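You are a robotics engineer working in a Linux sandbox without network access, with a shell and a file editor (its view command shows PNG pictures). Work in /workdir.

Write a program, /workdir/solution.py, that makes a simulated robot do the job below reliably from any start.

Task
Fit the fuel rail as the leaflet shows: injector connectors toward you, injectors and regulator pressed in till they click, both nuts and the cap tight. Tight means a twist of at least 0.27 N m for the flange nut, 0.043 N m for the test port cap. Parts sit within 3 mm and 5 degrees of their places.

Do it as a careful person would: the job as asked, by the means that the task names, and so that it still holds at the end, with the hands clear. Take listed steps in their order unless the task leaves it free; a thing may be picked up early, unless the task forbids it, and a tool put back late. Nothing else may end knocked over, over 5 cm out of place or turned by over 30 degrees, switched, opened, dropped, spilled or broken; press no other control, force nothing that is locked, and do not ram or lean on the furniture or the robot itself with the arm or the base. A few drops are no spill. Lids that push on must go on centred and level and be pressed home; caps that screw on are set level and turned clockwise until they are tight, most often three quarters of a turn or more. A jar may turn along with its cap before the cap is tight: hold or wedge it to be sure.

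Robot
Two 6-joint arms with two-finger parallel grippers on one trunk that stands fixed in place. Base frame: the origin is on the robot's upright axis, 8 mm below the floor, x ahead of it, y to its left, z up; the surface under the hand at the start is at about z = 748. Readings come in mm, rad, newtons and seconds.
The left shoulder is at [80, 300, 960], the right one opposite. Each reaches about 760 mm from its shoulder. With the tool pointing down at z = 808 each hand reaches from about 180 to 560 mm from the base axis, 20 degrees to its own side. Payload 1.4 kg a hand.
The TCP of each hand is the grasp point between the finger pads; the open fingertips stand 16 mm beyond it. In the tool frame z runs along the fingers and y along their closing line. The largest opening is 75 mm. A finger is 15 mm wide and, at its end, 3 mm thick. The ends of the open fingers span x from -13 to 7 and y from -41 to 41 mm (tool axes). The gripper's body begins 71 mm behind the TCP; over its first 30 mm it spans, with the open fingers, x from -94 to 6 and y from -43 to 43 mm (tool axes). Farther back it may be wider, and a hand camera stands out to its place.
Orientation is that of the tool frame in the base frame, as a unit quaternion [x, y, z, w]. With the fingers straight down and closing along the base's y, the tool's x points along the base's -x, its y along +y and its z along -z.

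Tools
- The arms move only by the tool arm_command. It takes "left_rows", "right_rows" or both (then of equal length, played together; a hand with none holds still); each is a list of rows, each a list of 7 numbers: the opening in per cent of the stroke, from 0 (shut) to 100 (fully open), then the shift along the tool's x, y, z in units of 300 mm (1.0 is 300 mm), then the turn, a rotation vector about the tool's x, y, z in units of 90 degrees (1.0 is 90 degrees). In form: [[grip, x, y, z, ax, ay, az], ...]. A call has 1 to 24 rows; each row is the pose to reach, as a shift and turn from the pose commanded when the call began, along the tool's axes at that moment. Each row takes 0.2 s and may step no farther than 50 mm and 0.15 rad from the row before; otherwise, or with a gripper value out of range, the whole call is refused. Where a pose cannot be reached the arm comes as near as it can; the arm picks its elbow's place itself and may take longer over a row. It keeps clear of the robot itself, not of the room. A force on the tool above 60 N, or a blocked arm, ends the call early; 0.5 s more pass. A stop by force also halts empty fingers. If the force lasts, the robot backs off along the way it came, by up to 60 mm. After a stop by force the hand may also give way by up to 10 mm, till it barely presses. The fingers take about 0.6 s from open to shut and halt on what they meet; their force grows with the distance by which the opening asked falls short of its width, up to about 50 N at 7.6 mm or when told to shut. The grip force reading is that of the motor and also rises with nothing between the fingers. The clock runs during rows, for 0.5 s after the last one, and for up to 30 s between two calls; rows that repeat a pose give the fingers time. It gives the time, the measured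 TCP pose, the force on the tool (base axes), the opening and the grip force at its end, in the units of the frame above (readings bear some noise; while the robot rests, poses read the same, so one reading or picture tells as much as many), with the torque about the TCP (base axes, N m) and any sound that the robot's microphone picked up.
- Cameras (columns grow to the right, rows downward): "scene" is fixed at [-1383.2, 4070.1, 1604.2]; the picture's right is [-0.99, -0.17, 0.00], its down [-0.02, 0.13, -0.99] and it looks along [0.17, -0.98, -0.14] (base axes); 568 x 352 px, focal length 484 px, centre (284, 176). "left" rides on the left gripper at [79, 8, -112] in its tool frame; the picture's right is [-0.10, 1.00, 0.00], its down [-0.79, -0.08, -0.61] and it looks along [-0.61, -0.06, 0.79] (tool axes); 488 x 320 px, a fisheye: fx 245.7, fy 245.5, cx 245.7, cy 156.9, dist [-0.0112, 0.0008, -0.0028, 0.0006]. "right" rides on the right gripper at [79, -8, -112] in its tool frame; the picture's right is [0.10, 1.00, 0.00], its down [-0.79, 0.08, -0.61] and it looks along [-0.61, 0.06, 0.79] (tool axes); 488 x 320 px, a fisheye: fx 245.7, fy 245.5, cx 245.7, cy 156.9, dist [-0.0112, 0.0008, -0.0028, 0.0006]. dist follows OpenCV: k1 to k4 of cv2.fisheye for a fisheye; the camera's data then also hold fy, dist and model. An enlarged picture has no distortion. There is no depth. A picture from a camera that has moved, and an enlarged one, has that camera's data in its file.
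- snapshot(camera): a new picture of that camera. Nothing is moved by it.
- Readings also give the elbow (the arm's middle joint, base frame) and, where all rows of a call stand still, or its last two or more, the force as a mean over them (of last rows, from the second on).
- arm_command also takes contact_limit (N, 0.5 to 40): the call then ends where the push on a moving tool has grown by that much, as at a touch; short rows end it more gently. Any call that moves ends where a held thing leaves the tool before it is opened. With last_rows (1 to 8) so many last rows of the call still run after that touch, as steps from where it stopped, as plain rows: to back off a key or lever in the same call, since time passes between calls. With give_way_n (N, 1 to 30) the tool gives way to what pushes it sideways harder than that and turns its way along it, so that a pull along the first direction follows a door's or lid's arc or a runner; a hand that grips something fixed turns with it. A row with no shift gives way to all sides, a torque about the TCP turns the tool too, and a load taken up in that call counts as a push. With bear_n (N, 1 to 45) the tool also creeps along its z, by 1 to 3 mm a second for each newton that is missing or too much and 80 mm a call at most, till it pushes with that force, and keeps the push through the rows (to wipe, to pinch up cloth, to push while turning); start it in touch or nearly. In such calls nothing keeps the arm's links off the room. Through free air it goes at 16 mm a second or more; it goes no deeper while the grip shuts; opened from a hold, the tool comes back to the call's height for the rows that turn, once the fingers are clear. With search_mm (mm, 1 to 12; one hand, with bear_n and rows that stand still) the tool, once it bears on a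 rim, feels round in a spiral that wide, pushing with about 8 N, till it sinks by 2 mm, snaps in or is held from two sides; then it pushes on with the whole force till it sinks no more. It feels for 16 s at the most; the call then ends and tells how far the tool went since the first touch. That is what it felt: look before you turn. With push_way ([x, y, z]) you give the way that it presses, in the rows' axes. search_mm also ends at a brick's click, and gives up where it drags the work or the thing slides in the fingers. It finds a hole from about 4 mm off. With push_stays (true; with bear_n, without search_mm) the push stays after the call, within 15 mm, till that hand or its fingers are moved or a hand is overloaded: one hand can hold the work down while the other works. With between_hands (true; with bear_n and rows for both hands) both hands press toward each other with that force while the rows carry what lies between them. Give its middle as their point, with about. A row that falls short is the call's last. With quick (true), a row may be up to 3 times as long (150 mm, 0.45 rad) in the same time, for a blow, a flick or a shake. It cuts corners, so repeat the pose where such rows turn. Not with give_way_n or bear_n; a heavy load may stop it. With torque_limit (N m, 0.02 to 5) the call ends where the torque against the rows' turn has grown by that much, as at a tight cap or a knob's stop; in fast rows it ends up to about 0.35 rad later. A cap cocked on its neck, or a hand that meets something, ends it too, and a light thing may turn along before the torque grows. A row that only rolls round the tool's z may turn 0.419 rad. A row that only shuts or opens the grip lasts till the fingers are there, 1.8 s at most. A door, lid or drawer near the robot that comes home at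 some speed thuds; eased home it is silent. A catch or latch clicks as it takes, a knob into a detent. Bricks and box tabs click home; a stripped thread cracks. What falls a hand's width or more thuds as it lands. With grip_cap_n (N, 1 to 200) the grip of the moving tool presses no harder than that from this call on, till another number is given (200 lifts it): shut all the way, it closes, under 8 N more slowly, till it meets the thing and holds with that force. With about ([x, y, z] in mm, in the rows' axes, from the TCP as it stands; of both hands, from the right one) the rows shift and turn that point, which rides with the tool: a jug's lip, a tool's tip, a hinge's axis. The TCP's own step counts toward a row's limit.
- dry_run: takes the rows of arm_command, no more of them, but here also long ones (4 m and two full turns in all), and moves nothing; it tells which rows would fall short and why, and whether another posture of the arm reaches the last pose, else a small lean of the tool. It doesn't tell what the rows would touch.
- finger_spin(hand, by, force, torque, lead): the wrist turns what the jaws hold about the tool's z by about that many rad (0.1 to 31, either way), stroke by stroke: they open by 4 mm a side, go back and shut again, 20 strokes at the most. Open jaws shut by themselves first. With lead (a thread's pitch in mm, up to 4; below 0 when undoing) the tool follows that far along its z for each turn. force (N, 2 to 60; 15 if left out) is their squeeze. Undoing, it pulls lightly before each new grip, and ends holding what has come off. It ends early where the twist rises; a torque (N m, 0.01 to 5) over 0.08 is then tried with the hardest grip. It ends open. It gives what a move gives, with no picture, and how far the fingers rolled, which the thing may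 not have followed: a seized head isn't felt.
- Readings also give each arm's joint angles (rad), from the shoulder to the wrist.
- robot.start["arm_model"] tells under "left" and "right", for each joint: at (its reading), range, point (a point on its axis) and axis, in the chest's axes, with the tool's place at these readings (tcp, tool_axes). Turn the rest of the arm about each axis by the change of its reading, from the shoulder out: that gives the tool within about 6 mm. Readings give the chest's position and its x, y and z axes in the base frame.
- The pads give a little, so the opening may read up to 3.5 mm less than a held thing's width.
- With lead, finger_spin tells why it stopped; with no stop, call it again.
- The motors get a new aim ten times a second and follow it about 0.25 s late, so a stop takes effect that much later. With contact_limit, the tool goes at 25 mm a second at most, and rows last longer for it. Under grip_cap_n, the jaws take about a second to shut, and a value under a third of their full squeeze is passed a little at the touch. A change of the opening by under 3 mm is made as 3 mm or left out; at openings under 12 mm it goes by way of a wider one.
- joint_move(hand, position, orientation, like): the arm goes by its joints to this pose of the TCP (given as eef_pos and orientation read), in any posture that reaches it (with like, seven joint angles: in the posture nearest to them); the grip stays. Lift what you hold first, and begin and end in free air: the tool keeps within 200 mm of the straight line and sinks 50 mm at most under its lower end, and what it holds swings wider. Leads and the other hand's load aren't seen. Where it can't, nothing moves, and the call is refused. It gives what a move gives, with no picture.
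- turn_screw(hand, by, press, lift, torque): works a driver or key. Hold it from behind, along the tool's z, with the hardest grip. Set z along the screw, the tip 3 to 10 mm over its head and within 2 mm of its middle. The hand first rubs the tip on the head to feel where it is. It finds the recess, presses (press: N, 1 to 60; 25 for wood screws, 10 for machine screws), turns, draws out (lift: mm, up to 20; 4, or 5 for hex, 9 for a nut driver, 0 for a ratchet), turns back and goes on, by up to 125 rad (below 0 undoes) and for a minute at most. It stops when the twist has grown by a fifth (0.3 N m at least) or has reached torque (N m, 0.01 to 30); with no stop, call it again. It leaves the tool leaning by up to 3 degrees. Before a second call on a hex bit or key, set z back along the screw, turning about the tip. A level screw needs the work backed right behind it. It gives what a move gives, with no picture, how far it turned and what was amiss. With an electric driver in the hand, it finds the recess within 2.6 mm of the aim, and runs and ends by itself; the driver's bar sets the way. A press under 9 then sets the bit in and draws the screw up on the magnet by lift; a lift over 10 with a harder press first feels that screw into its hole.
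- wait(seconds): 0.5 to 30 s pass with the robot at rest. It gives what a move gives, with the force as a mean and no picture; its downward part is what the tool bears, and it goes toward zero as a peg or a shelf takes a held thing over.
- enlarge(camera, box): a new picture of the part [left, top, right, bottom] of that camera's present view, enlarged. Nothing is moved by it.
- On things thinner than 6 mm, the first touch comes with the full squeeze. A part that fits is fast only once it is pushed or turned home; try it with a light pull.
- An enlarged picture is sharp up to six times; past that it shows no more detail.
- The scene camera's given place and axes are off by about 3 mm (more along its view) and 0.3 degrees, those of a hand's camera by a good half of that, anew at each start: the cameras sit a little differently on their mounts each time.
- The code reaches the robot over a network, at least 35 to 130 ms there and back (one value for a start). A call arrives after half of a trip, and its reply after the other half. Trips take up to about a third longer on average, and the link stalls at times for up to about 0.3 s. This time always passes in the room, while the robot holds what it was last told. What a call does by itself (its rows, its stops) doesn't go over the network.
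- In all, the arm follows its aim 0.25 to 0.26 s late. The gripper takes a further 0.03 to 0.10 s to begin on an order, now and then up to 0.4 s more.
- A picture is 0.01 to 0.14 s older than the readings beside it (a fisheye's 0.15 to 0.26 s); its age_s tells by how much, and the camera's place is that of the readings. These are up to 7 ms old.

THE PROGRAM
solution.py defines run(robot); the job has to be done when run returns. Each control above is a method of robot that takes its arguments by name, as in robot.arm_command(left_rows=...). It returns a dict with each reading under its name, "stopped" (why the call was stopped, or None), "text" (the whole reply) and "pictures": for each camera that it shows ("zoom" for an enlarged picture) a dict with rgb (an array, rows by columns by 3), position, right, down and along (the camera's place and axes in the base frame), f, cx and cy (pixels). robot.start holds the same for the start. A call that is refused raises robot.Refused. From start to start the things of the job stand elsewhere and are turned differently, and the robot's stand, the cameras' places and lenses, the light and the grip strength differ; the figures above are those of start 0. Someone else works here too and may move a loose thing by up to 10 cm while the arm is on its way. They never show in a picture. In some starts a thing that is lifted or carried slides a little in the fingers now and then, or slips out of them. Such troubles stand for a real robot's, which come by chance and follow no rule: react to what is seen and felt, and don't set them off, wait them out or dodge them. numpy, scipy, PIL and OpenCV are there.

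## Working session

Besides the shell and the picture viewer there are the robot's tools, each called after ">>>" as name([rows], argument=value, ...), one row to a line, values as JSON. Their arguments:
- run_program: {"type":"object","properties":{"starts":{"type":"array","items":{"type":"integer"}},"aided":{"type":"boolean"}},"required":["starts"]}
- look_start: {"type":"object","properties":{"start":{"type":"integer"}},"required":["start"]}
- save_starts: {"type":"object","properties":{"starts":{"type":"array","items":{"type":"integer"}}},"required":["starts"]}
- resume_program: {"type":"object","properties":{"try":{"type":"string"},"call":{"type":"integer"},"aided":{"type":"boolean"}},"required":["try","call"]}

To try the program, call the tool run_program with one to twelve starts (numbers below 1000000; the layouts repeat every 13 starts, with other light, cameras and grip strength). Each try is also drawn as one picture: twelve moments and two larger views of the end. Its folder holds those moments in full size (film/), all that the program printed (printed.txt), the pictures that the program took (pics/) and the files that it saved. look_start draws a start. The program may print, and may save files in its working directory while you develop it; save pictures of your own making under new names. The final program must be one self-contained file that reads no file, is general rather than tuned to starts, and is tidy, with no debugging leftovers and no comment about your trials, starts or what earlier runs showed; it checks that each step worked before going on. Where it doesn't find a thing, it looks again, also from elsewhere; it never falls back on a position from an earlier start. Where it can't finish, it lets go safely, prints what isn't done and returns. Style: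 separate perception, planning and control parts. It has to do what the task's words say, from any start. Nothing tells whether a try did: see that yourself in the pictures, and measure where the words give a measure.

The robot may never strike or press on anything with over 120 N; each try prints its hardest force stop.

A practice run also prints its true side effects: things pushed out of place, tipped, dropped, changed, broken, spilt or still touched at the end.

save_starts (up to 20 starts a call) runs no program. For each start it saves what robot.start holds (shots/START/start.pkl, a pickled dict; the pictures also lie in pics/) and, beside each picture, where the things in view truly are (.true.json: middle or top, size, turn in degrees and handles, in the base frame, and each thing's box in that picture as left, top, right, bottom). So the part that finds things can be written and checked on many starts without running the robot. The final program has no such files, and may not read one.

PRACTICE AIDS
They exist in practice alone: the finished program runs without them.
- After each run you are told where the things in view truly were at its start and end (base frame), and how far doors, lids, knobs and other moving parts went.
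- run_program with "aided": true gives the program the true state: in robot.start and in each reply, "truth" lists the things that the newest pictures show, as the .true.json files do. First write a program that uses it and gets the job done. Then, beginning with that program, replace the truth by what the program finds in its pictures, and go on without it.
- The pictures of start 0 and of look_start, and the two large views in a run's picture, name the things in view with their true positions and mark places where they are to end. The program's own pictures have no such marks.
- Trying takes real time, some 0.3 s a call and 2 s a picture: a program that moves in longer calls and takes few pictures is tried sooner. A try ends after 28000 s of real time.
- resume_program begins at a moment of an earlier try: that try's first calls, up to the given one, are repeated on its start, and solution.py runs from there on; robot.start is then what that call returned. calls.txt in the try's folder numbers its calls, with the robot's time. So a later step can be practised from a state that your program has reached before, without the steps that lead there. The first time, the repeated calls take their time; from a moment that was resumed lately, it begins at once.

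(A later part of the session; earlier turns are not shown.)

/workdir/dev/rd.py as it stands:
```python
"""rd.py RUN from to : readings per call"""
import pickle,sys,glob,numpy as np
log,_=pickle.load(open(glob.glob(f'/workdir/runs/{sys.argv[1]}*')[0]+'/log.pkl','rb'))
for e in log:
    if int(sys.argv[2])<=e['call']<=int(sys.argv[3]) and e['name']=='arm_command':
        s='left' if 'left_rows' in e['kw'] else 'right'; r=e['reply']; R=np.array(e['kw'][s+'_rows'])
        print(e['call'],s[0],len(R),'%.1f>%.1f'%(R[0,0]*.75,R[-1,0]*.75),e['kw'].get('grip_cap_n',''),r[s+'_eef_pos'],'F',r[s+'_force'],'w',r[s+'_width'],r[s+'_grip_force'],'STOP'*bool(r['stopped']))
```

```bash
cd /workdir; sed -n 274,330p src/k_handling.py; cat src/l_job.py
```

```text
            try:
                rows = arm.line(goal, 25, place_of(arm.load.frame))
            except Setback:
                return False
            if Router(self.world, arm.model, self.bystanders(arm), hand_balls(arm.width)).gaps(rows).min() < 1:
                return False
            arm.play(settling(rows), free=False)
            dbg('  twisted', len(rows), difference(arm.held.frame, berth.frame) * U6)  #dev
        return True

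    def lift(self, arm, hop, goals):
        """Lifts the load; returns the hop, or another one if the part has shifted in the fingers."""
        arm.glide(shifted(arm.tool, LIFT * Z), pace=5)
        self.check_load(arm, [arm.look(self.outline(arm.held))], 1.5, 3, 5)
        strayed = difference(inverse(arm.load.frame), hop.held_grip)
        if hop.put_grip is None or length(strayed[:3]) > 4 or length(strayed[3:]) > 8 * DEG:
            return self.plan(arm.load.part, goals, arm)
        return hop

    def deliver(self, part, *goals):
        """Moves a part, by as many hops as it takes, until it is held in the mouth of one of the berths."""
        for _ in range(10):
            arm = self.holder()
            hop = self.plan(part, goals, arm)
            if arm:
                self.set_down(arm, hop)
            elif not (arm := self.grasp(part, hop)):
                continue
            elif part in self.clicked or not (part.kind in CLICKING and hop.berth.holds(part) and self.twist(arm, hop.berth)):
                hop = self.lift(arm, hop, goals)
                self.clicked.discard(part)
                self.set_down(arm, hop)
            self.park(self.other(arm))
            if hop.berth in goals:
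                return arm, hop
            self.leave(arm, hop)
        raise Setback(f'the {part.kind} cannot be taken as its place needs it')

    def leave(self, arm, hop):
        """Lowers the load into the hop's berth and lets go of it."""
        part, berth = arm.load.part, hop.berth
        self.lower(arm, berth, -1.5)
        self.let_go(arm, hop.put_opening)
        if berth.host:
            part.frame = pose(place_of(berth.frame), axes_of(part.frame))
            self.review(arm, part, berth.host, spread((0.5, 0.5, 3), (2, 2, 8)))
        else:
            part.frame = self.world.rested(part).frame

    @staticmethod
    def aim(arm, goal, like=None):
        """The tool pose that has the load at the goal; a round part is turned about as in the like pose."""
        if arm.load.part.kind in ROUND:
            held = axes_of((arm.intended_tool if like is None else like) @ arm.load.frame)
            goal = pose(place_of(goal), swing(held[:, 2], axis_of(goal)) @ held)
        return goal @ inverse(arm.load.frame)

DEPTHS = {'seal': BOSS_TOP - SEAL_FLOOR, 'injector': NOZZLE, 'spacer': STUD_TOP - POST_TOP,
          'rail': STUD_TOP - RAIL_SEAT - TAB_LOW, 'nut': STUD_TOP - RAIL_SEAT - TAB_TOP,
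          'cap': PORT_TOP - PORT_FOOT, 'regulator': SPIGOT}
PUSHES = (14, 20, 27, 35, 41, 47)
SHIFT_LIMIT, TURN_LIMIT = 3.0, 5 * DEG
MOST_ATTEMPTS, MOST_SHOVES = 14, 12
TROUBLES = (Setback, ValueError)    # a fit to pictures that show too little ends in a ValueError


class Job(Fastener):
    """The steps of the leaflet."""

    def __init__(self, robot):
        super().__init__(robot)
        self.fitted, self.presses = [], Counter()

    def seats(self, kind):
        """The seats of that kind, the one farthest from the arms first."""
        manifold = self.world.manifold
        host = self.world.of_kind('rail')[0] if kind in ('cap', 'regulator') else manifold
        seats = [Berth(pose(place, axes_of(manifold.frame)), 0.0, host, DEPTHS[kind] * manifold.scale)
                 for place in manifold.point(SEATS[kind])]
        return sorted(seats, key=lambda seat: -min(length(seat.mouth - arm.kinematics.base) for arm in self.arms.values()))

    def free_seats(self, kind):
        return [seat for seat in self.seats(kind) if not any(part.kind == kind and seat.holds(part) for part in self.fitted)]

    def in_seat(self, part):
        return any(length((part.place - place)[:2]) < 12 and part.place[2] > place[2] - 6
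                   for place in self.world.manifold.point(SEATS[part.kind]))

    def taking_cost(self, part, world):
        return Relay(world, self.calibration.models, part, []).taking_cost()

    def fit_seal(self, part, seat):
        forces = PUSHES[1:4]
        if not seat.holds(part) or axis_of(part.frame)[2] < np.cos(16 * DEG):
            arm, hop = self.deliver(part, Berth(shifted(seat.frame, 2 * Z), 0.0, seat.host, seat.depth - 2))
            self.wiggle(arm)
            self.let_go(arm, hop.put_opening)
            self.review(arm, part, seat.host, spread(1, 4))
            dbg('  released', part.place - place_of(seat.frame), axis_of(part.frame)[:2] / DEG, truly(arm.robot, 'seal', part.middle))  #dev
            if length((part.place - seat.mouth)[:2]) > 3 or axis_of(part.frame)[2] < np.cos(16 * DEG):
                return arm
            forces = [22]
        top = np.r_[(part.place + seat.mouth)[:2] / 2, place_of(seat.frame)[2] + SEAL_HEIGHT * part.scale]
        return self.tamp(part, top, 15 * part.scale, forces, np.clip(-25 * axis_of(part.frame) * [1, 1, 0], -3, 3))

    def click_in(self, part, seat):
        """If a part doesn't click, it is let go to be taken anew where it stands or, every other time, drawn out."""
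        arm, hop = self.deliver(part, seat)
        self.lower(arm, seat, 0)
        if hop.firm:
            self.bear_down(arm, np.array(PAD_MIDDLE), PUSHES, rock=True)
            self.presses[part] += 1
            if not arm.load.snapped and self.presses[part] % 2 == 0:
                raise Setback(f'the {part.kind} has not clicked')
        self.let_go(arm, hop.put_opening)
        return arm

    def fit_spacer(self, part, seat):
        arm, hop = self.deliver(part, seat)
        self.lower(arm, seat, 2)
        self.let_go(arm, hop.put_opening)
        return arm

    def fit_rail(self, part, seat):
        if seat.holds(part):
            high_end = np.sign(axis_of(part.frame, 1)[2]) * PITCH
            return self.tamp(part, part.point((0, high_end, BAR_TOP)), 0, PUSHES[2:5])
        arm, hop = self.deliver(part, seat)
        self.lower(arm, seat, 0)
        self.bear_down(arm, np.array(PAD_MIDDLE), PUSHES[:3])
        self.let_go(arm, hop.put_opening)
        return arm

    def misfit(self, arm, part, seat):
        """How far the arm sees a part off its seat, as shares of the limits on shift and turn."""
        part.frame = seat.frame
        self.review(arm, part, seat.host, spread(1, {'rail': (0.4, 1, 0.2), 'nut': (1, 1, 30)}.get(part.kind, 4)))
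        miss = difference(part.frame, seat.frame)
        turn = angle_between(axis_of(part.frame), Z) if part.kind in ROUND else length(miss[3:])
        shift = length(miss[:3]) + (part.kind == 'rail') * PITCH * abs(axis_of(part.frame, 1)[2])
        dbg('RESULT', '%.1f mm %.1f deg' % (shift, turn / DEG), truly(arm.robot, part.kind, part.at(seat.frame).middle, self.world))  #dev
        return np.array([shift / SHIFT_LIMIT, turn / TURN_LIMIT])

    def judge(self, part, seat, strictness, arm=None):
        """Counts a part as fitted if the arm sees it within that share of the limits; in doubt, it looks from elsewhere."""
        allowed, shares = np.array([1, max(strictness, 0.75 * (part in self.clicked))]), []
        with suppress(Setback):
            shares += [self.misfit(arm, part, seat)] if arm else []
        if not shares or part in self.clicked and (shares[0] > allowed).any():
            arm = self.view_part(part, [arm.camera] if arm else [])
            self.register_host(arm, seat)
            shares.append(self.misfit(arm, part, seat))
        if (np.mean(shares, axis=0) < allowed).all() and (part in self.clicked or part.kind not in CLICKING):
            part.frame = seat.frame
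            self.fitted.append(part)

    def fit(self, part, seat, strictness):
        step = {'seal': self.fit_seal, 'injector': self.click_in, 'spacer': self.fit_spacer, 'rail': self.fit_rail,
                'nut': self.screw_on, 'cap': self.screw_on, 'regulator': self.click_in}[part.kind]
        self.judge(part, seat, strictness, step(part, seat))

    def free_hand(self, arm):
        """Opens a hand that holds nothing any more and takes it clear."""
        if arm.load:
            part = arm.load.part
            fall = self.world.ground(arm.held.middle[None])[0] - arm.held.middle + part.size.min() / 2 * Z
            part.frame, arm.load = shifted(arm.held.frame, fall * (fall[2] < -part.size.max() / 2)), None
        elif self.router(arm, arm.width).gaps(arm.q) > 10:
            return
        arm.relax()
        arm.play([arm.intended] * 3, min(arm.width + 12, FULL_OPENING), free=False)
        self.retreat(arm)

    def recover(self, part, setback):
        """Lifts a part that is still held; else frees the hands, looks for the part and gets it within reach."""
        arm, lost = self.holder(), isinstance(setback, LostGrip)
        self.slips[part] += lost
        self.setbacks[part] += 1
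        if arm and arm.width > arm.load.width - 6 and not (lost and part.kind == 'seal'):
            with suppress(Setback):
                arm.glide(shifted(arm.tool, 22 * Z))
            arm.load.setbacks, arm.load.snapped = arm.load.setbacks + 1, False
            if part.kind in LONG or arm.load.setbacks < 3 and not isinstance(setback, NoGrip):
                return
            self.put_aside(arm)
        for arm in self.arms.values():
            self.free_hand(arm)
        self.relocate(part)
        stuck = isinstance(setback, NoGrip) or self.setbacks[part] > 2
        if stuck and part.kind not in LONG and not self.in_seat(part) and self.taking_cost(part, self.world) > 2.5:
            self.rake(part)

    def attempt(self, part, step, *arguments):
        """Tells whether a step with a part ran without a setback."""
        self.stance = None
        try:
            step(part, *arguments)
            return True
        except TROUBLES as setback:
            dbg('SETBACK', setback, '' if isinstance(setback, Setback) else 'CRASH ' + traceback.format_exc()[-900:])  #dev
            if self.stance is not None and not isinstance(setback, NoGrip):
                self.world.mishaps.append((self.stance, 0.8 if isinstance(setback, Bump) else 0.25))
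            with suppress(*TROUBLES):
                self.recover(part, setback)
            return False

    def bring(self, part, *berths):
        self.leave(*self.deliver(part, *berths))

    def rake(self, part):
        """Pushes a part that is hard to take out into the open with the nut driver, and puts that back."""
        world, start = self.world, part.middle
        for stand, driver in zip(world.of_kind('stand'), world.of_kind('driver')):
            berth = Berth(load_of(stand)[0].frame, 0.0, stand, DRIVER_DEPTH * stand.scale)
            outcomes = Counter()
            while (outcomes[True] < MOST_SHOVES and outcomes[False] < 4 and {part, driver} <= set(world.things)
                   and self.taking_cost(part, world) > 1.3 + 0.1 * outcomes[True]):
                outcomes[self.attempt(driver, self.shove, berth, part, start)] += 1
            for _ in range(MOST_ATTEMPTS):
                if self.holder() or driver in world.things and not berth.holds(driver):
                    self.attempt(driver, self.bring, berth)

    def loose(self, *kinds):
        """The part of these kinds that a hand still holds, or else those that aren't fitted."""
        arm = self.holder()
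        if arm and arm.load.part.kind in kinds:
            return [arm.load.part]
        if arm:
            self.put_aside(arm)
        return [part for part in self.world.of_kind(*kinds) if part not in self.fitted]

    def fit_all(self, kind):
        """Fills the seats of one kind, first with parts that are in or at them; False if many attempts in a row fail."""
        def rank(part, seat):
            aloof = part.distance(seat.mouth[None], 30)[0] > 25
            return not seat.holds(part), aloof, failures[part] // 2, seats.index(seat), -part.place[0]

        failures = Counter()
        while self.free_seats(kind) and sum(failures.values()) < MOST_ATTEMPTS:
            if not self.loose(kind):
                self.world.things += filter(None, [self.seek(kind)])
            seats, parts = self.free_seats(kind), self.loose(kind)
            if not parts:
                return False
            part, seat = min(((part, seat) for part in parts for seat in seats), key=lambda pair: rank(*pair))
            strictness = 0.55 if failures[part] < 3 else 1.0
            if not self.attempt(part, self.fit, seat, strictness) and part in self.clicked and not self.holder():
                self.attempt(part, self.judge, seat, strictness)
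            failures = Counter() if part in self.fitted else failures + Counter([part])
        return not self.free_seats(kind)

    def hemmed_in(self, part):
        """Whether a part will be hard to take by the time that its turn has come."""
        world = self.world.with_fitted(('injector',) if part.kind == 'injector' else ('injector', 'rail'))
        return self.taking_cost(part, world) > 2

    def fetch(self, part):
        """Brings a part out into the open, and rather not next to the rail, which may have to be turned round."""
        world = self.world
        berths = [berth for berth in stations(world, part, self.seats(part.kind)[0]) if berth.host is not world.manifold]
        for berth in berths:
            berth.fee += 0.7 * any(rail.distance(berth.mouth[None], 130)[0] < 120 for rail in world.of_kind('rail'))
        self.bring(part, *berths)

    def lay_out(self):
        """Fetches the parts that lie too close to the manifold while there is still room to do so."""
        tries = Counter()
        for _ in range(12):
            parts = [part for part in self.loose(*CLICKING) if self.holder() or tries[part] < 5
                     and self.world.manifold.distance(part.middle[None], 90)[0] < 89 and self.hemmed_in(part)]
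            if not parts:
                break
            part = min(parts, key=lambda part: (tries[part], -abs(self.world.manifold.local(part.middle)[1])))
            dbg('FETCH', part.kind, self.world.manifold.local(part.middle))  #dev
            self.attempt(part, self.fetch)
            tries[part] += 1

    def look_round(self):
        for arm in self.arms.values():
            arm.travel([self.parking(arm)])
        for arm in self.arms.values():
            self.calibrate(arm)
        self.survey()

    def put_back(self, arm):
        self.bring(arm.load.part, Berth(arm.load.part.frame))

    def put_straight_down(self, arm):
        balls = arm.held.balls()
        gap = (balls[:, 2] - balls[:, 3] - self.world.ground(balls[:, :3])[:, 2]).min()
        with suppress(Setback):
            arm.glide(shifted(arm.tool, -max(gap, 0) * Z), pace=4, free=False)
        self.let_go(arm, arm.width + 12)

    def wind_up(self):
        """Lays down what a hand still holds, in the best way that works, and takes both hands clear."""
        for way in (self.put_back, self.put_aside, self.put_straight_down):
            if arm := self.holder():
                with suppress(*TROUBLES):
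                    way(arm)
        for arm in self.arms.values():
            with suppress(*TROUBLES):
                self.park(arm)

    def undone(self):
        counts = {kind: len(seats) - sum(part.kind == kind for part in self.fitted) for kind, seats in SEATS.items()}
        return [f'{count} {kind}' for kind, count in counts.items() if count]


def run(robot):
    job = Job(robot)
    try:
        job.look_round()
        job.lay_out()
        all(job.fit_all(kind) for kind in SEATS)
    except TROUBLES as setback:
        print('Stopped:', setback)
    job.wind_up()
    print('Not fitted: ' + ', '.join(job.undone()) if job.undone() else 'The fuel rail is fitted.')
```

```bash
cd /workdir; cat src/i_control.py; python3 dev/rd.py 062_start133 740 765 | cut -c1-260
```

```text
# =============================================================================
# Control
# =============================================================================

WEIGHTS = {'seal': 0, 'injector': 0.7, 'spacer': 0, 'rail': 3.5, 'nut': 0, 'cap': 0, 'regulator': 0.9, 'driver': 0.9}


class Setback(Exception):
    """A step didn't work; the job looks again and tries once more."""


class LostGrip(Setback):
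    """What the fingers held has left them."""


class Bump(Setback):
    """An arm or a hand has met something."""


class NoGrip(Setback):
    """No hand can take a part as it lies."""


def eased(total):
    """Progress from 0 to 1 after each row, for a way of total full-speed rows."""
    count = 1
    while True:
        rows = np.arange(count)
        speeds = np.minimum(np.minimum(0.45 * (rows + 1), 0.1 * 2.0 ** np.minimum(rows[::-1], 5)), 1)
        if speeds.sum() >= total:
            return np.cumsum(speeds) / speeds.sum()
        count += 1


def settling(rows):
    """The rows with the last one repeated, for the arm to come to rest."""
    return np.vstack([rows, rows[-1]])


class Arm:
    """Moves one arm to true poses in spite of its soft joints and their friction.

    Each joint trails its command by a dead band, on the side given by its last motion;
    the command leads by as much.  The upright joint also has play that its reading doesn't show.
    Rows count from the robot's last command, which isn't told: a Kalman filter keeps track of it,
    and of how far the joints droop in the present posture.
    """

    DEAD_BAND = np.array([0.06, 0.29, 0.14, 0.48, 0.45, 0.48]) * DEG
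    PLAY = np.array([0.16, 0, 0, 0, 0, 0]) * DEG
    REVERSALS = np.array([[0.1], [0.35]]) * DEG    # travel after which a joint is led, and surely trails
    DROOP = np.array([0.03, 0.07, 0.07, 0.15, 0.3, 0.2]) * DEG
    READING_NOISE = np.r_[[0.0005] * 6, [0.15] * 3, [0.0008] * 3]

    def __init__(self, robot, side):
        self.robot, self.side, self.kinematics = robot, side, Kinematics(side)
        self.lens, self.column = robot.start['pictures'][side], None
        self._read(robot.start)
        camera = pose(self.lens['position'], rotation(rotation_vector(
            np.column_stack([self.lens[axis] for axis in ('right', 'down', 'along')]))))
        self.model = ArmModel(self.kinematics, self.q, inverse(self.kinematics.forward(self.q)) @ camera)
        self.asked, self.load, self.leaning = FULL_OPENING, None, False
        self._lose_command()

    def _lose_command(self):
        self.command, self.doubt = self.kinematics.forward(self.reading), block_diag(spread(4, 1), np.diag(self.DROOP ** 2))
        self.pushing, self.droop = np.zeros(6), np.zeros(6)
        self.relax()

    def relax(self):
        """Lets the next rows begin from where the arm is, with no push."""
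        self.intended, self.called, self.ways = self.q, self.q, np.zeros((2, 6))

    def follow(self, share):
        """Lets the next push count from that share of the way by which the hand has given."""
        self.intended = self.intended + share * (self.q - self.intended)

    def _read(self, reply):
        side, sign = self.side, self.kinematics.sign
        angles = reply[side + '_joint angles']
        q = np.array([-sign * angles[0], angles[1], angles[3] - np.pi / 2, angles[4],
                      sign * (angles[5] - np.pi / 2), -sign * angles[6]])
        read = pose(reply[side + '_eef_pos'], Rotation.from_quat(reply[side + '_orientation']).as_matrix())
        system = np.vstack([np.eye(6), self.kinematics.jacobian(q)]) / self.READING_NOISE[:, None]
        misses = np.r_[np.zeros(6), difference(read, self.kinematics.forward(q))] / self.READING_NOISE
        self.reading = q + np.linalg.lstsq(system, misses, rcond=None)[0]
        self.q = np.clip(self.reading if self.column is None else self.column,
                         self.reading - self.PLAY, self.reading + self.PLAY)
        self.column = self.q[0]
        self.width = reply[side + '_width']
        self.force = np.array(reply.get(side + '_mean force', reply[side + '_force']))
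        self.torque = np.array(reply[side + '_wrist_torque'])

    @property
    def tool(self):
        return self.model.tool(self.q)

    @property
    def intended_tool(self):
        return self.model.tool(self.intended)

    @property
    def camera(self):
        return self.model.camera(self.q)

    @property
    def hand(self):
        return Thing('hand', hand_shape(round(self.width)), self.tool)

    @property
    def held(self):
        """The part in the hand, where it is now."""
        return self.load.part.at(self.tool @ self.load.frame)

    def shortfall(self, point=ORIGIN):
        """From where a point of the tool is to where it was meant to be."""
        return carry(self.intended_tool, point) - carry(self.tool, point)

    def preload(self, q, wrench, point):
        """By how much the joints must be led for a point of the tool to push (N) and twist (N mm) so."""
        jacobian = lever(axes_of(self.model.tool(q)) @ point) @ self.kinematics.jacobian(q + self.model.offsets)
        return wrench @ jacobian / self.kinematics.STIFFNESS

    def _lead(self, q, preload):
        """The pose to command so that the joints go on to q."""
        ways = np.clip(self.ways + (q - self.intended) / self.REVERSALS, -1, 1)
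        if ways[0, 0] * self.ways[0, 0] < 0:
            self.column = self.intended[0] + self.q[0] - self.called[0]
        self.ways, self.intended, self.pushing = ways, q, preload
        return self.kinematics.forward(q + ways[0] * (self.DEAD_BAND + self.PLAY) + preload + self.droop)

    def _send(self, commands, openings, options):
        jump = difference(commands[0], self.command)
        if (strides := max(length(jump[:3]) / 49, length(jump[3:]) / 0.148)) > 1:
            shares = np.linspace(0, 1, min(int(3 * strides), 24) + 1)[1:]
            self._send(nudged(self.command, np.outer(shares, jump)), np.full(len(shares), self.asked), {})
        steps = inverse(self.command) @ commands
        rows = np.column_stack([100 * openings / FULL_OPENING, place_of(steps) / 300,
                                rotation_vector(axes_of(steps)) / (np.pi / 2)])
        try:
            reply = self.robot.arm_command(**{self.side + '_rows': rows.round(7).tolist()}, **options)
        except self.robot.Refused as refusal:
            self.relax()
            raise Setback(f'the {self.side} arm refused: {refusal}') from refusal
        self._read(reply)
        carried = block_diag(lever(place_of(commands[-1]) - place_of(self.command)), np.eye(6))
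        self.command, self.asked = commands[-1], openings[-1]
        self.doubt = carried @ self.doubt @ carried.T + block_diag(spread(0.1, 0.03), np.diag(self.DROOP ** 2) / 16)
        if self.load and 'snap' in reply['text']:
            self.load.snapped = True
        leant_before, self.leaning = self.leaning, 'leant on' in reply['text']
        if reply['stopped'] or 'out of reach' in reply['text']:
            self._lose_command()
            why = reply['stopped'] or 'out of reach'
            raise (LostGrip if 'left the tool' in why else Bump)(f'the {self.side} arm was stopped: {why}')
        if self.leaning and not leant_before:
            self.relax()
            raise Bump(f'the {self.side} arm has brushed against something')

    def _track_command(self):
        """Corrects the believed command by where the free arm has come to rest."""
        to_joints = np.linalg.inv(self.kinematics.jacobian(self.reading))
        noise = (to_joints @ spread(0.46, 0.134) @ to_joints.T
                 + np.diag((0.06 * DEG) ** 2 + (self.DEAD_BAND * (1 - np.abs(self.ways[1]))) ** 2))
        effect = np.hstack([to_joints, -np.eye(6)])
        gain = self.doubt @ effect.T @ np.linalg.inv(effect @ self.doubt @ effect.T + noise)
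        step = gain @ (self.reading - self.intended - self.ways[0] * self.PLAY)
        self.command, self.droop = nudged(self.command, step[:6]), self.droop + step[6:]
        self.doubt = self.doubt - gain @ effect @ self.doubt

    def guess_droop(self, q):
        """Begins anew with the droop, from the weight of the load in that posture."""
        weight = self.load and WEIGHTS[self.load.part.kind] * self.load.part.scale ** 3
        self.droop = self.preload(q, np.r_[weight * Z, ORIGIN], self.load.middle) if weight else np.zeros(6)
        self.doubt = block_diag(self.doubt[:6, :6], np.diag(self.DROOP ** 2) + np.outer(self.droop, self.droop) / 6)

    def play(self, path, openings=None, preloads=0.0, free=True, **options):
        """Runs through rows of joint readings, with the fingers' openings and the joints' preloads.

        free tells that the hand ends without touching anything.
        """
        openings = np.broadcast_to(self.asked if openings is None else openings, len(path))
        preloads = np.broadcast_to(preloads, np.shape(path))
        ramp = np.linspace(self.pushing, preloads[0], int(travel_length(self.pushing, preloads[0]) / 4) + 2)[1:-1]
        path, preloads = np.vstack([self.intended] * len(ramp) + [path]), np.vstack([ramp, preloads])
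        openings = np.r_[[self.asked] * len(ramp), openings]
        for rows in np.array_split(np.arange(len(path)), -(-len(path) // 24)):
            self.called = self.intended
            self._send(np.array([self._lead(path[row], preloads[row]) for row in rows]), openings[rows], options)
        if not preloads.any() and length(difference(self.intended_tool, self.tool)[3:]) > 6 * DEG:
            self.relax()
            raise Bump(f'something holds the {self.side} hand back')
        if free:
            self._track_command()

    def _paced(self, path, pace):
        """Rows along a finely sampled path, of at most pace mm or its equal in turning."""
        steps = difference(*(self.kinematics.forward(part) for part in (path[1:], path[:-1])))
        cost = np.maximum(length(steps[:, :3]), 340 * length(steps[:, 3:])) / pace
        progress = np.r_[0, np.cumsum(cost + 1e-9)]
        marks = eased(progress[-1]) * progress[-1]
        return np.column_stack([np.interp(marks, progress, joint) for joint in path.T])

    def travel(self, route, opening=None, pace=33.0):
        """Goes by the joints through free air; the fingers take the opening halfway."""
        self.relax()
        self.guess_droop(route[-1])
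        legs = [self._paced(np.linspace(a, b, 30), pace) for a, b in zip([self.intended, *route], route)]
        rows = np.vstack(legs + [route[-1]])
        arriving = travel_length(rows, route[-1]) < 1.5 * travel_length(rows, self.intended) + 1e-6
        self.play(rows, np.where(arriving, self.asked if opening is None else opening, self.asked))

    def rows(self, tools, pace):
        path, margin = self.model.solve(tools)
        if margin[1:].min() < min(0.012, margin[0]):
            raise Setback(f'the {self.side} arm cannot reach there')
        return self._paced(path, pace)

    def line(self, goal, pace=8.0, point=ORIGIN):
        """Rows that take a point of the tool on a straight line to where it is at the goal pose."""
        start = self.intended_tool @ pose(point)
        steps = np.linspace(0, 1, 16)[:, None] * difference(goal @ pose(point), start)
        return self.rows(nudged(start, steps) @ pose(-point), pace)

    def glide(self, goal, opening=None, pace=8.0, point=ORIGIN, free=True):
        self.relax()
        rows = self.line(goal, pace, point)
        self.play(settling(rows), opening, free=free)

    def push(self, forces, point):
        """Pushes by a point of the tool with one force after the other, from where the tool is meant to be."""
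        wrenches = np.pad([*forces, forces[-1]], ((0, 0), (0, 3)))
        self.play([self.intended] * len(wrenches), None, self.preload(self.intended, wrenches, point), free=False)

    def grip(self, opening, **options):
        self._send(np.array([self.command] * 3), np.full(3, float(opening)), options)

    def shut(self, squeeze, width):
        """Shuts the fingers with a squeeze in N; gently shut, they need a second call to come within the width."""
        with suppress(LostGrip):
            self.grip(0, grip_cap_n=squeeze)
        if self.width > width:
            self.grip(0)

    def blank_picture(self, data):
        return Picture(data, self.camera, self.hand)

    def look(self, points=None, margin=6.0):
        """A picture of all that the camera sees, or one enlarged on the points with a margin in mm."""
        if points is None:
            return self.blank_picture(self.robot.snapshot(camera=self.side)['pictures'][self.side])
        view = self.blank_picture(self.lens)
        pixels = np.clip(view.project(points), 0, view.size)
        low, high = pixels.min(axis=0), pixels.max(axis=0)
        half = (high - low) / 2 + margin * view.focal / length(points - view.eye).min()
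        half = np.minimum(np.maximum(half.max(), 38), view.size / 2)
        middle = np.clip((low + high) / 2, half, view.size - half)
        box = [int(round(value)) for value in (*(middle - half), *(middle + half))]
        return self.blank_picture(self.robot.enlarge(camera=self.side, box=box)['pictures']['zoom'])
740 r 5 0.0>0.0  [528.0, -2.9, 904.6] F [2.4, 1.7, 0.7] w 15.9 32.8 
743 r 5 0.0>0.0  [528.4, 1.4, 909.5] F [-4.9, -3.5, -1.5] w 15.9 32.6 
744 r 8 0.0>0.0  [528.4, -0.3, 896.9] F [7.1, 3.0, 4.0] w 7.2 46.0 STOP
745 r 7 0.0>0.0  [529.9, -1.9, 900.9] F [-9.9, -1.5, -23.4] w 7.2 45.6 
746 l 19 75.0>75.0  [304.3, 419.7, 1039.6] F [4.0, 1.1, 1.8] w 75.0 0.1 
747 r 18 0.0>0.0  [528.6, 0.0, 900.6] F [-7.4, -1.3, -14.4] w 7.2 46.8 STOP
748 r 7 0.0>0.0  [529.3, -0.6, 904.3] F [-2.0, 3.0, -34.9] w 7.2 46.0 
749 r 7 0.0>0.0  [530.1, -2.6, 907.0] F [10.4, 10.4, -35.6] w 7.2 45.6 
751 l 18 75.0>75.0  [532.1, 98.8, 933.2] F [-7.5, 0.1, 0.4] w 75.0 0.1 
753 r 6 0.0>0.0  [530.1, -2.9, 909.3] F [17.3, 14.4, -41.7] w 7.2 45.8 
756 r 7 0.0>0.0  [530.6, -2.4, 911.8] F [18.3, 14.9, -48.1] w 7.2 45.5 
757 l 18 75.0>75.0  [306.3, 418.8, 1040.7] F [2.7, 1.4, 1.8] w 75.0 0.0 
758 r 24 0.0>0.0  [530.5, -2.7, 902.7] F [12.5, 8.0, -7.8] w 7.2 45.1 STOP
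759 r 24 0.0>0.0  [530.4, -3.5, 900.7] F [-10.0, 1.0, -15.3] w 7.2 46.3 STOP
760 r 7 0.0>0.0  [530.9, -4.2, 904.6] F [-11.8, 3.2, -38.5] w 7.2 45.6 
761 r 13 0.0>0.0  [532.4, -4.5, 904.4] F [12.6, 8.3, -7.1] w 7.2 45.1 STOP
762 r 21 0.0>0.0  [518.7, 13.7, 912.2] F [-0.5, -3.2, -0.9] w 0.0 0.1 STOP
763 r 3 12.0>12.0  [523.5, 11.0, 913.6] F [-4.0, -1.5, 0.7] w 12.0 0.2 
764 r 10 12.0>12.0  [517.0, -5.1, 946.1] F [2.8, 2.8, -1.3] w 12.0 0.1 
765 r 23 12.0>75.0  [422.1, 24.6, 869.6] F [-0.9, 0.5, 1.7] w 75.0 0.0 
```

```bash
cd /workdir; cat dev/ms.py; python3 dev/ms.py 062_start133 4 0.8 727,734,741,742,754,755,801,804 
```

```text
"""ms.py RUN cols scale [from to] : overlays of measure notes"""
exec(open('/workdir/dev/vt.py').read())
R=Run(sys.argv[1]); lo,hi=(int(sys.argv[4]),int(sys.argv[5])) if len(sys.argv)>5 else (0,10**9)
sel=[int(x) for x in sys.argv[4].split(',')] if len(sys.argv)==5 else None
ims=[];lab=[];sc=float(sys.argv[3])
for e in R.log:
    c=e['call']
    if e['name'] in('snapshot','enlarge') and lo<=c<=hi and (sel is None or c in sel):
        im=cv2.resize(R.rgb(c),None,fx=sc,fy=sc,interpolation=cv2.INTER_AREA)
        im=(255*(im/255.)**float(os.environ.get('G',.7))).astype(np.uint8); L=str(c)
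        for n in R.tagged('measure'):
            if n['picture'].call==c and not os.environ.get('RAW'):
                L+=' %s %.2f'%(n['fit'].kind[:4],n['match'])
                for u,v in EdgeTrace(n['picture'],n['fit'],n['others'],7/sc).pixels: cv2.circle(im,(int(((u+.5)*sc-.5)*16),int(((v+.5)*sc-.5)*16)),12,(255,0,0) if n['fit'].kind!='manifold' else (0,80,255),-1,cv2.LINE_AA,4)
        ims.append(im); lab.append(L)
sheet(ims,int(sys.argv[2]),1,lab,flip=True)
```

View /workdir/pics/a.png

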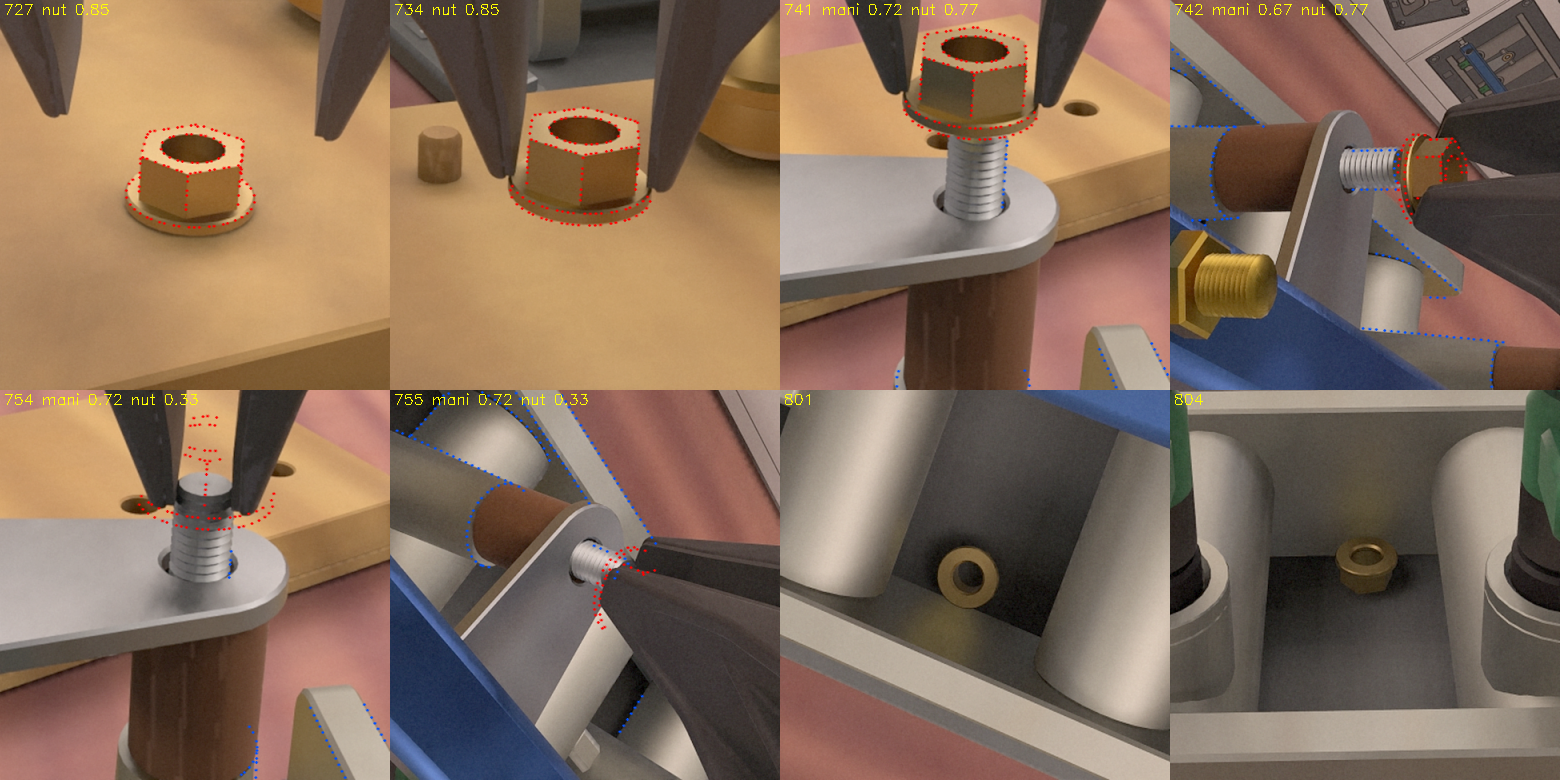

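```bash
cd /workdir; for r in runs/05[89]_* runs/06[012]_*; do echo -n "$(basename $r): "; awk '/ plan /{k=$3} /at grip/{g=$0} /gripped/{ if(k=="nut"){ sub(/.*at grip/,"",g); gsub(/ +/," ",g); split(g,a,"]"); printf "%s/%s %s] ; ", $3,$4,a[1]} }' $r/dbg.txt; echo; done; grep -n "nut" src/h_grasping.py src/c_things.py
```

```text
058_start87: 
058_start88: 
058_start89: 
058_start90: 12.9/13.7  [0.19 0.02 0.58] ; 12.6/13.7  [-0.67 0.49 0.5 ] ; 
058_start91: 13.8/14.0  [-0.16 0.51 0.61] ; 12.9/14.0  [ 0.14 -0.66 -0.24] ; 
058_start92: 16.8/13.5  [ 0.53 0.01 -0.19] ; 12.5/13.5  [ 0.45 -0.61 0.05] ; 
058_start93: 11.2/12.2  [ 0.44 -0.51 -0.11] ; 11.4/12.2  [-0.47 -0.66 0.11] ; 
058_start94: 
058_start95: 
058_start96: 11.2/12.2  [ 0.31 -0.72 0.19] ; 11.2/12.2  [-0.08 1.29 -0. ] ; 
058_start97: 0.0/12.4  [-0.19 -0.5 -0.42] ; 11.5/12.4  [-0.44 0.24 0.15] ; 11.3/12.4  [-2.42 1.67 -1.84] ; 
058_start98: 11.8/12.9  [-1.21 0.39 -0.22] ; 12.0/12.9  [ 0.26 -0.49 0.2 ] ; 12.0/12.9  [0.81 0.11 0.78] ; 11.8/12.9  [-1.13 -0.51 -0.36] ; 
059_start100: 
059_start101: 
059_start102: 11.8/12.6  [ 0.3 -0.4 -0.94] ; 11.8/12.6  [0.62 0. 0.88] ; 
059_start103: 
059_start104: 12.8/14.0  [-0.73 -0.2 -0.86] ; 13.0/14.0  [-0.19 1.18 0.16] ; 
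059_start105: 
059_start109: 
059_start87: 15.0/12.3  [ 1.02 -0.11 0.13] ; 11.2/12.3  [ 0.21 -0.39 -0.67] ; 
059_start89: 11.7/12.7  [-1.09 0.47 -0.42] ; 14.6/12.7  [0.87 0.34 0.9 ] ; 
059_start94: 
059_start95: 13.0/13.9  [ 0.29 0.87 -0.06] ; 13.0/13.9  [-0.48 0.24 -0.12] ; 
059_start99: 14.5/12.4  [0.26 0.29 0.52] ; 11.6/12.4  [-0.17 -0.89 -0.23] ; 
060_start110: 
060_start111: 12.0/12.9  [0.13 0.35 0.37] ; 12.0/12.9  [ 0.04 0.33 -0.12] ; 
060_start112: 11.4/12.4  [-0.04 -0.56 0.34] ; 11.4/12.4  [ 0.16 -0.22 0.79] ; 
060_start113: 11.3/12.3  [ 0.19 -0.72 -0.26] ; 11.5/12.3  [ 0.32 0.24 -1.17] ; 
060_start114: 13.1/13.9  [ 0.51 -0.76 -0.17] ; 13.1/13.9  [-0.35 0.32 0.47] ; 
060_start115: 15.8/12.7  [0.72 0.22 0.36] ; 15.8/12.7  [-0.28 -0.67 0.38] ; 
060_start116: 12.9/13.6  [-0.01 -0.21 -0.13] ; 12.9/13.6  [ 0.21 -0.12 -0.13] ; 
060_start117: 13.0/14.0  [ 0.31 -0.68 -0.28] ; 13.0/14.0  [-0.31 0.27 0.04] ; 
061_start110: 11.4/12.5  [ 0.04 -0.75 -0.01] ; 11.4/12.5  [0.5 0.45 0.23] ; 
061_start118: 12.6/13.3  [-0.27 0.28 -0.19] ; 12.6/13.3  [-0.61 -0.12 -0.59] ; 
061_start119: 11.2/12.2  [-0.17 -0. -0.52] ; 15.1/12.2  [ 0.17 -0.11 -0.15] ; 
061_start120: 12.4/13.0  [-0.66 0.4 0.29] ; 12.2/13.0  [-0.86 0.08 -0.08] ; 
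061_start121: 13.0/14.0  [-0.04 -0.45 0.54] ; 13.0/14.0  [-1.96 1.01 -1.22] ; 
061_start122: 14.8/12.2  [ 0.26 -0.06 0.19] ; 11.2/12.2  [-0.52 0.85 -0.17] ; 
061_start123: 14.3/12.4  [-0.52 -0.17 -0.53] ; 15.4/12.4  [-1.61 -0.01 -0.54] ; 
061_start124: 11.8/12.9  [-0.59 -0.56 -0.24] ; 15.9/12.9  [1.02 0.24 0.32] ; 
061_start125: 
062_start125: 11.3/12.4  [-0.02 0.37 -1.12] ; 11.3/12.4  [-0.45 -0.78 -0.42] ; 
062_start126: 11.3/12.3  [-0.75 -0.62 -0.04] ; 11.3/12.3  [-0.42 0.72 -0.68] ; 
062_start127: 13.0/13.9  [0.29 0.19 0.31] ; 13.2/13.9  [-0.75 1.42 -0.44] ; 
062_start128: 12.4/12.7  [-0.52 0.28 -0.67] ; 11.8/12.7  [0.11 0.96 0.45] ; 
062_start129: 12.8/13.7  [-0.24 -0.56 -0.28] ; 12.5/13.7  [-0.58 0.47 0.39] ; 
062_start130: 17.3/14.0  [ 0.75 -0.04 1.23] ; 12.9/14.0  [-0.33 0.84 -0.5 ] ; 
062_start131: 12.5/13.4  [-0.04 -0.18 -0.58] ; 12.5/13.4  [-0.6 0.04 -0.07] ; 
062_start132: 11.5/12.3  [ 0.1 0.21 -0.53] ; 11.1/12.3  [0.27 0.56 0.01] ; 
062_start133: 15.9/13.0  [ 0.45 -0.6 -0.25] ; 15.9/13.0  [-0.1 -0.6 -0.04] ; 
src/h_grasping.py:7:ROUND = ('seal', 'spacer', 'nut', 'cap', 'regulator')
src/h_grasping.py:8:THREADED, LONG = ('nut', 'cap'), ('rail', 'driver')
src/h_grasping.py:16:        'nut': [(7.8 * Z, level, 14.0, None, 50, 0)],
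src/h_grasping.py:273:    return [Berth(pose(spot) @ yaw, 0.1) for spot in flat_spots(world, part, 15) for yaw in yaws[:1 + (part.kind == 'nut')]]
src/h_grasping.py:330:        if self.part.kind == 'nut' and place == 0:
src/c_things.py:29:    'nut': [(STUD_X, y, RAIL_SEAT + TAB_TOP) for y in STUD_Y],
src/c_things.py:94:def nut_shape():
src/c_things.py:148:           'nut': ('brass', ring_points(6, (2, 7), 6)), 'regulator': ('brass', ring_points(12, (22, 31, 40), 6))}
src/c_things.py:150:BLOBS = {'seal': ('dark', 11.9, 5), 'spacer': ('dark', 11.5, 12), 'nut': ('brass', 9.7, 4), 'cap': ('dark', 7.8, 8),
src/c_things.py:207:    """The nut driver; the flats of its handle face as those of a nut."""
src/c_things.py:245:    'nut': nut_shape(),
```

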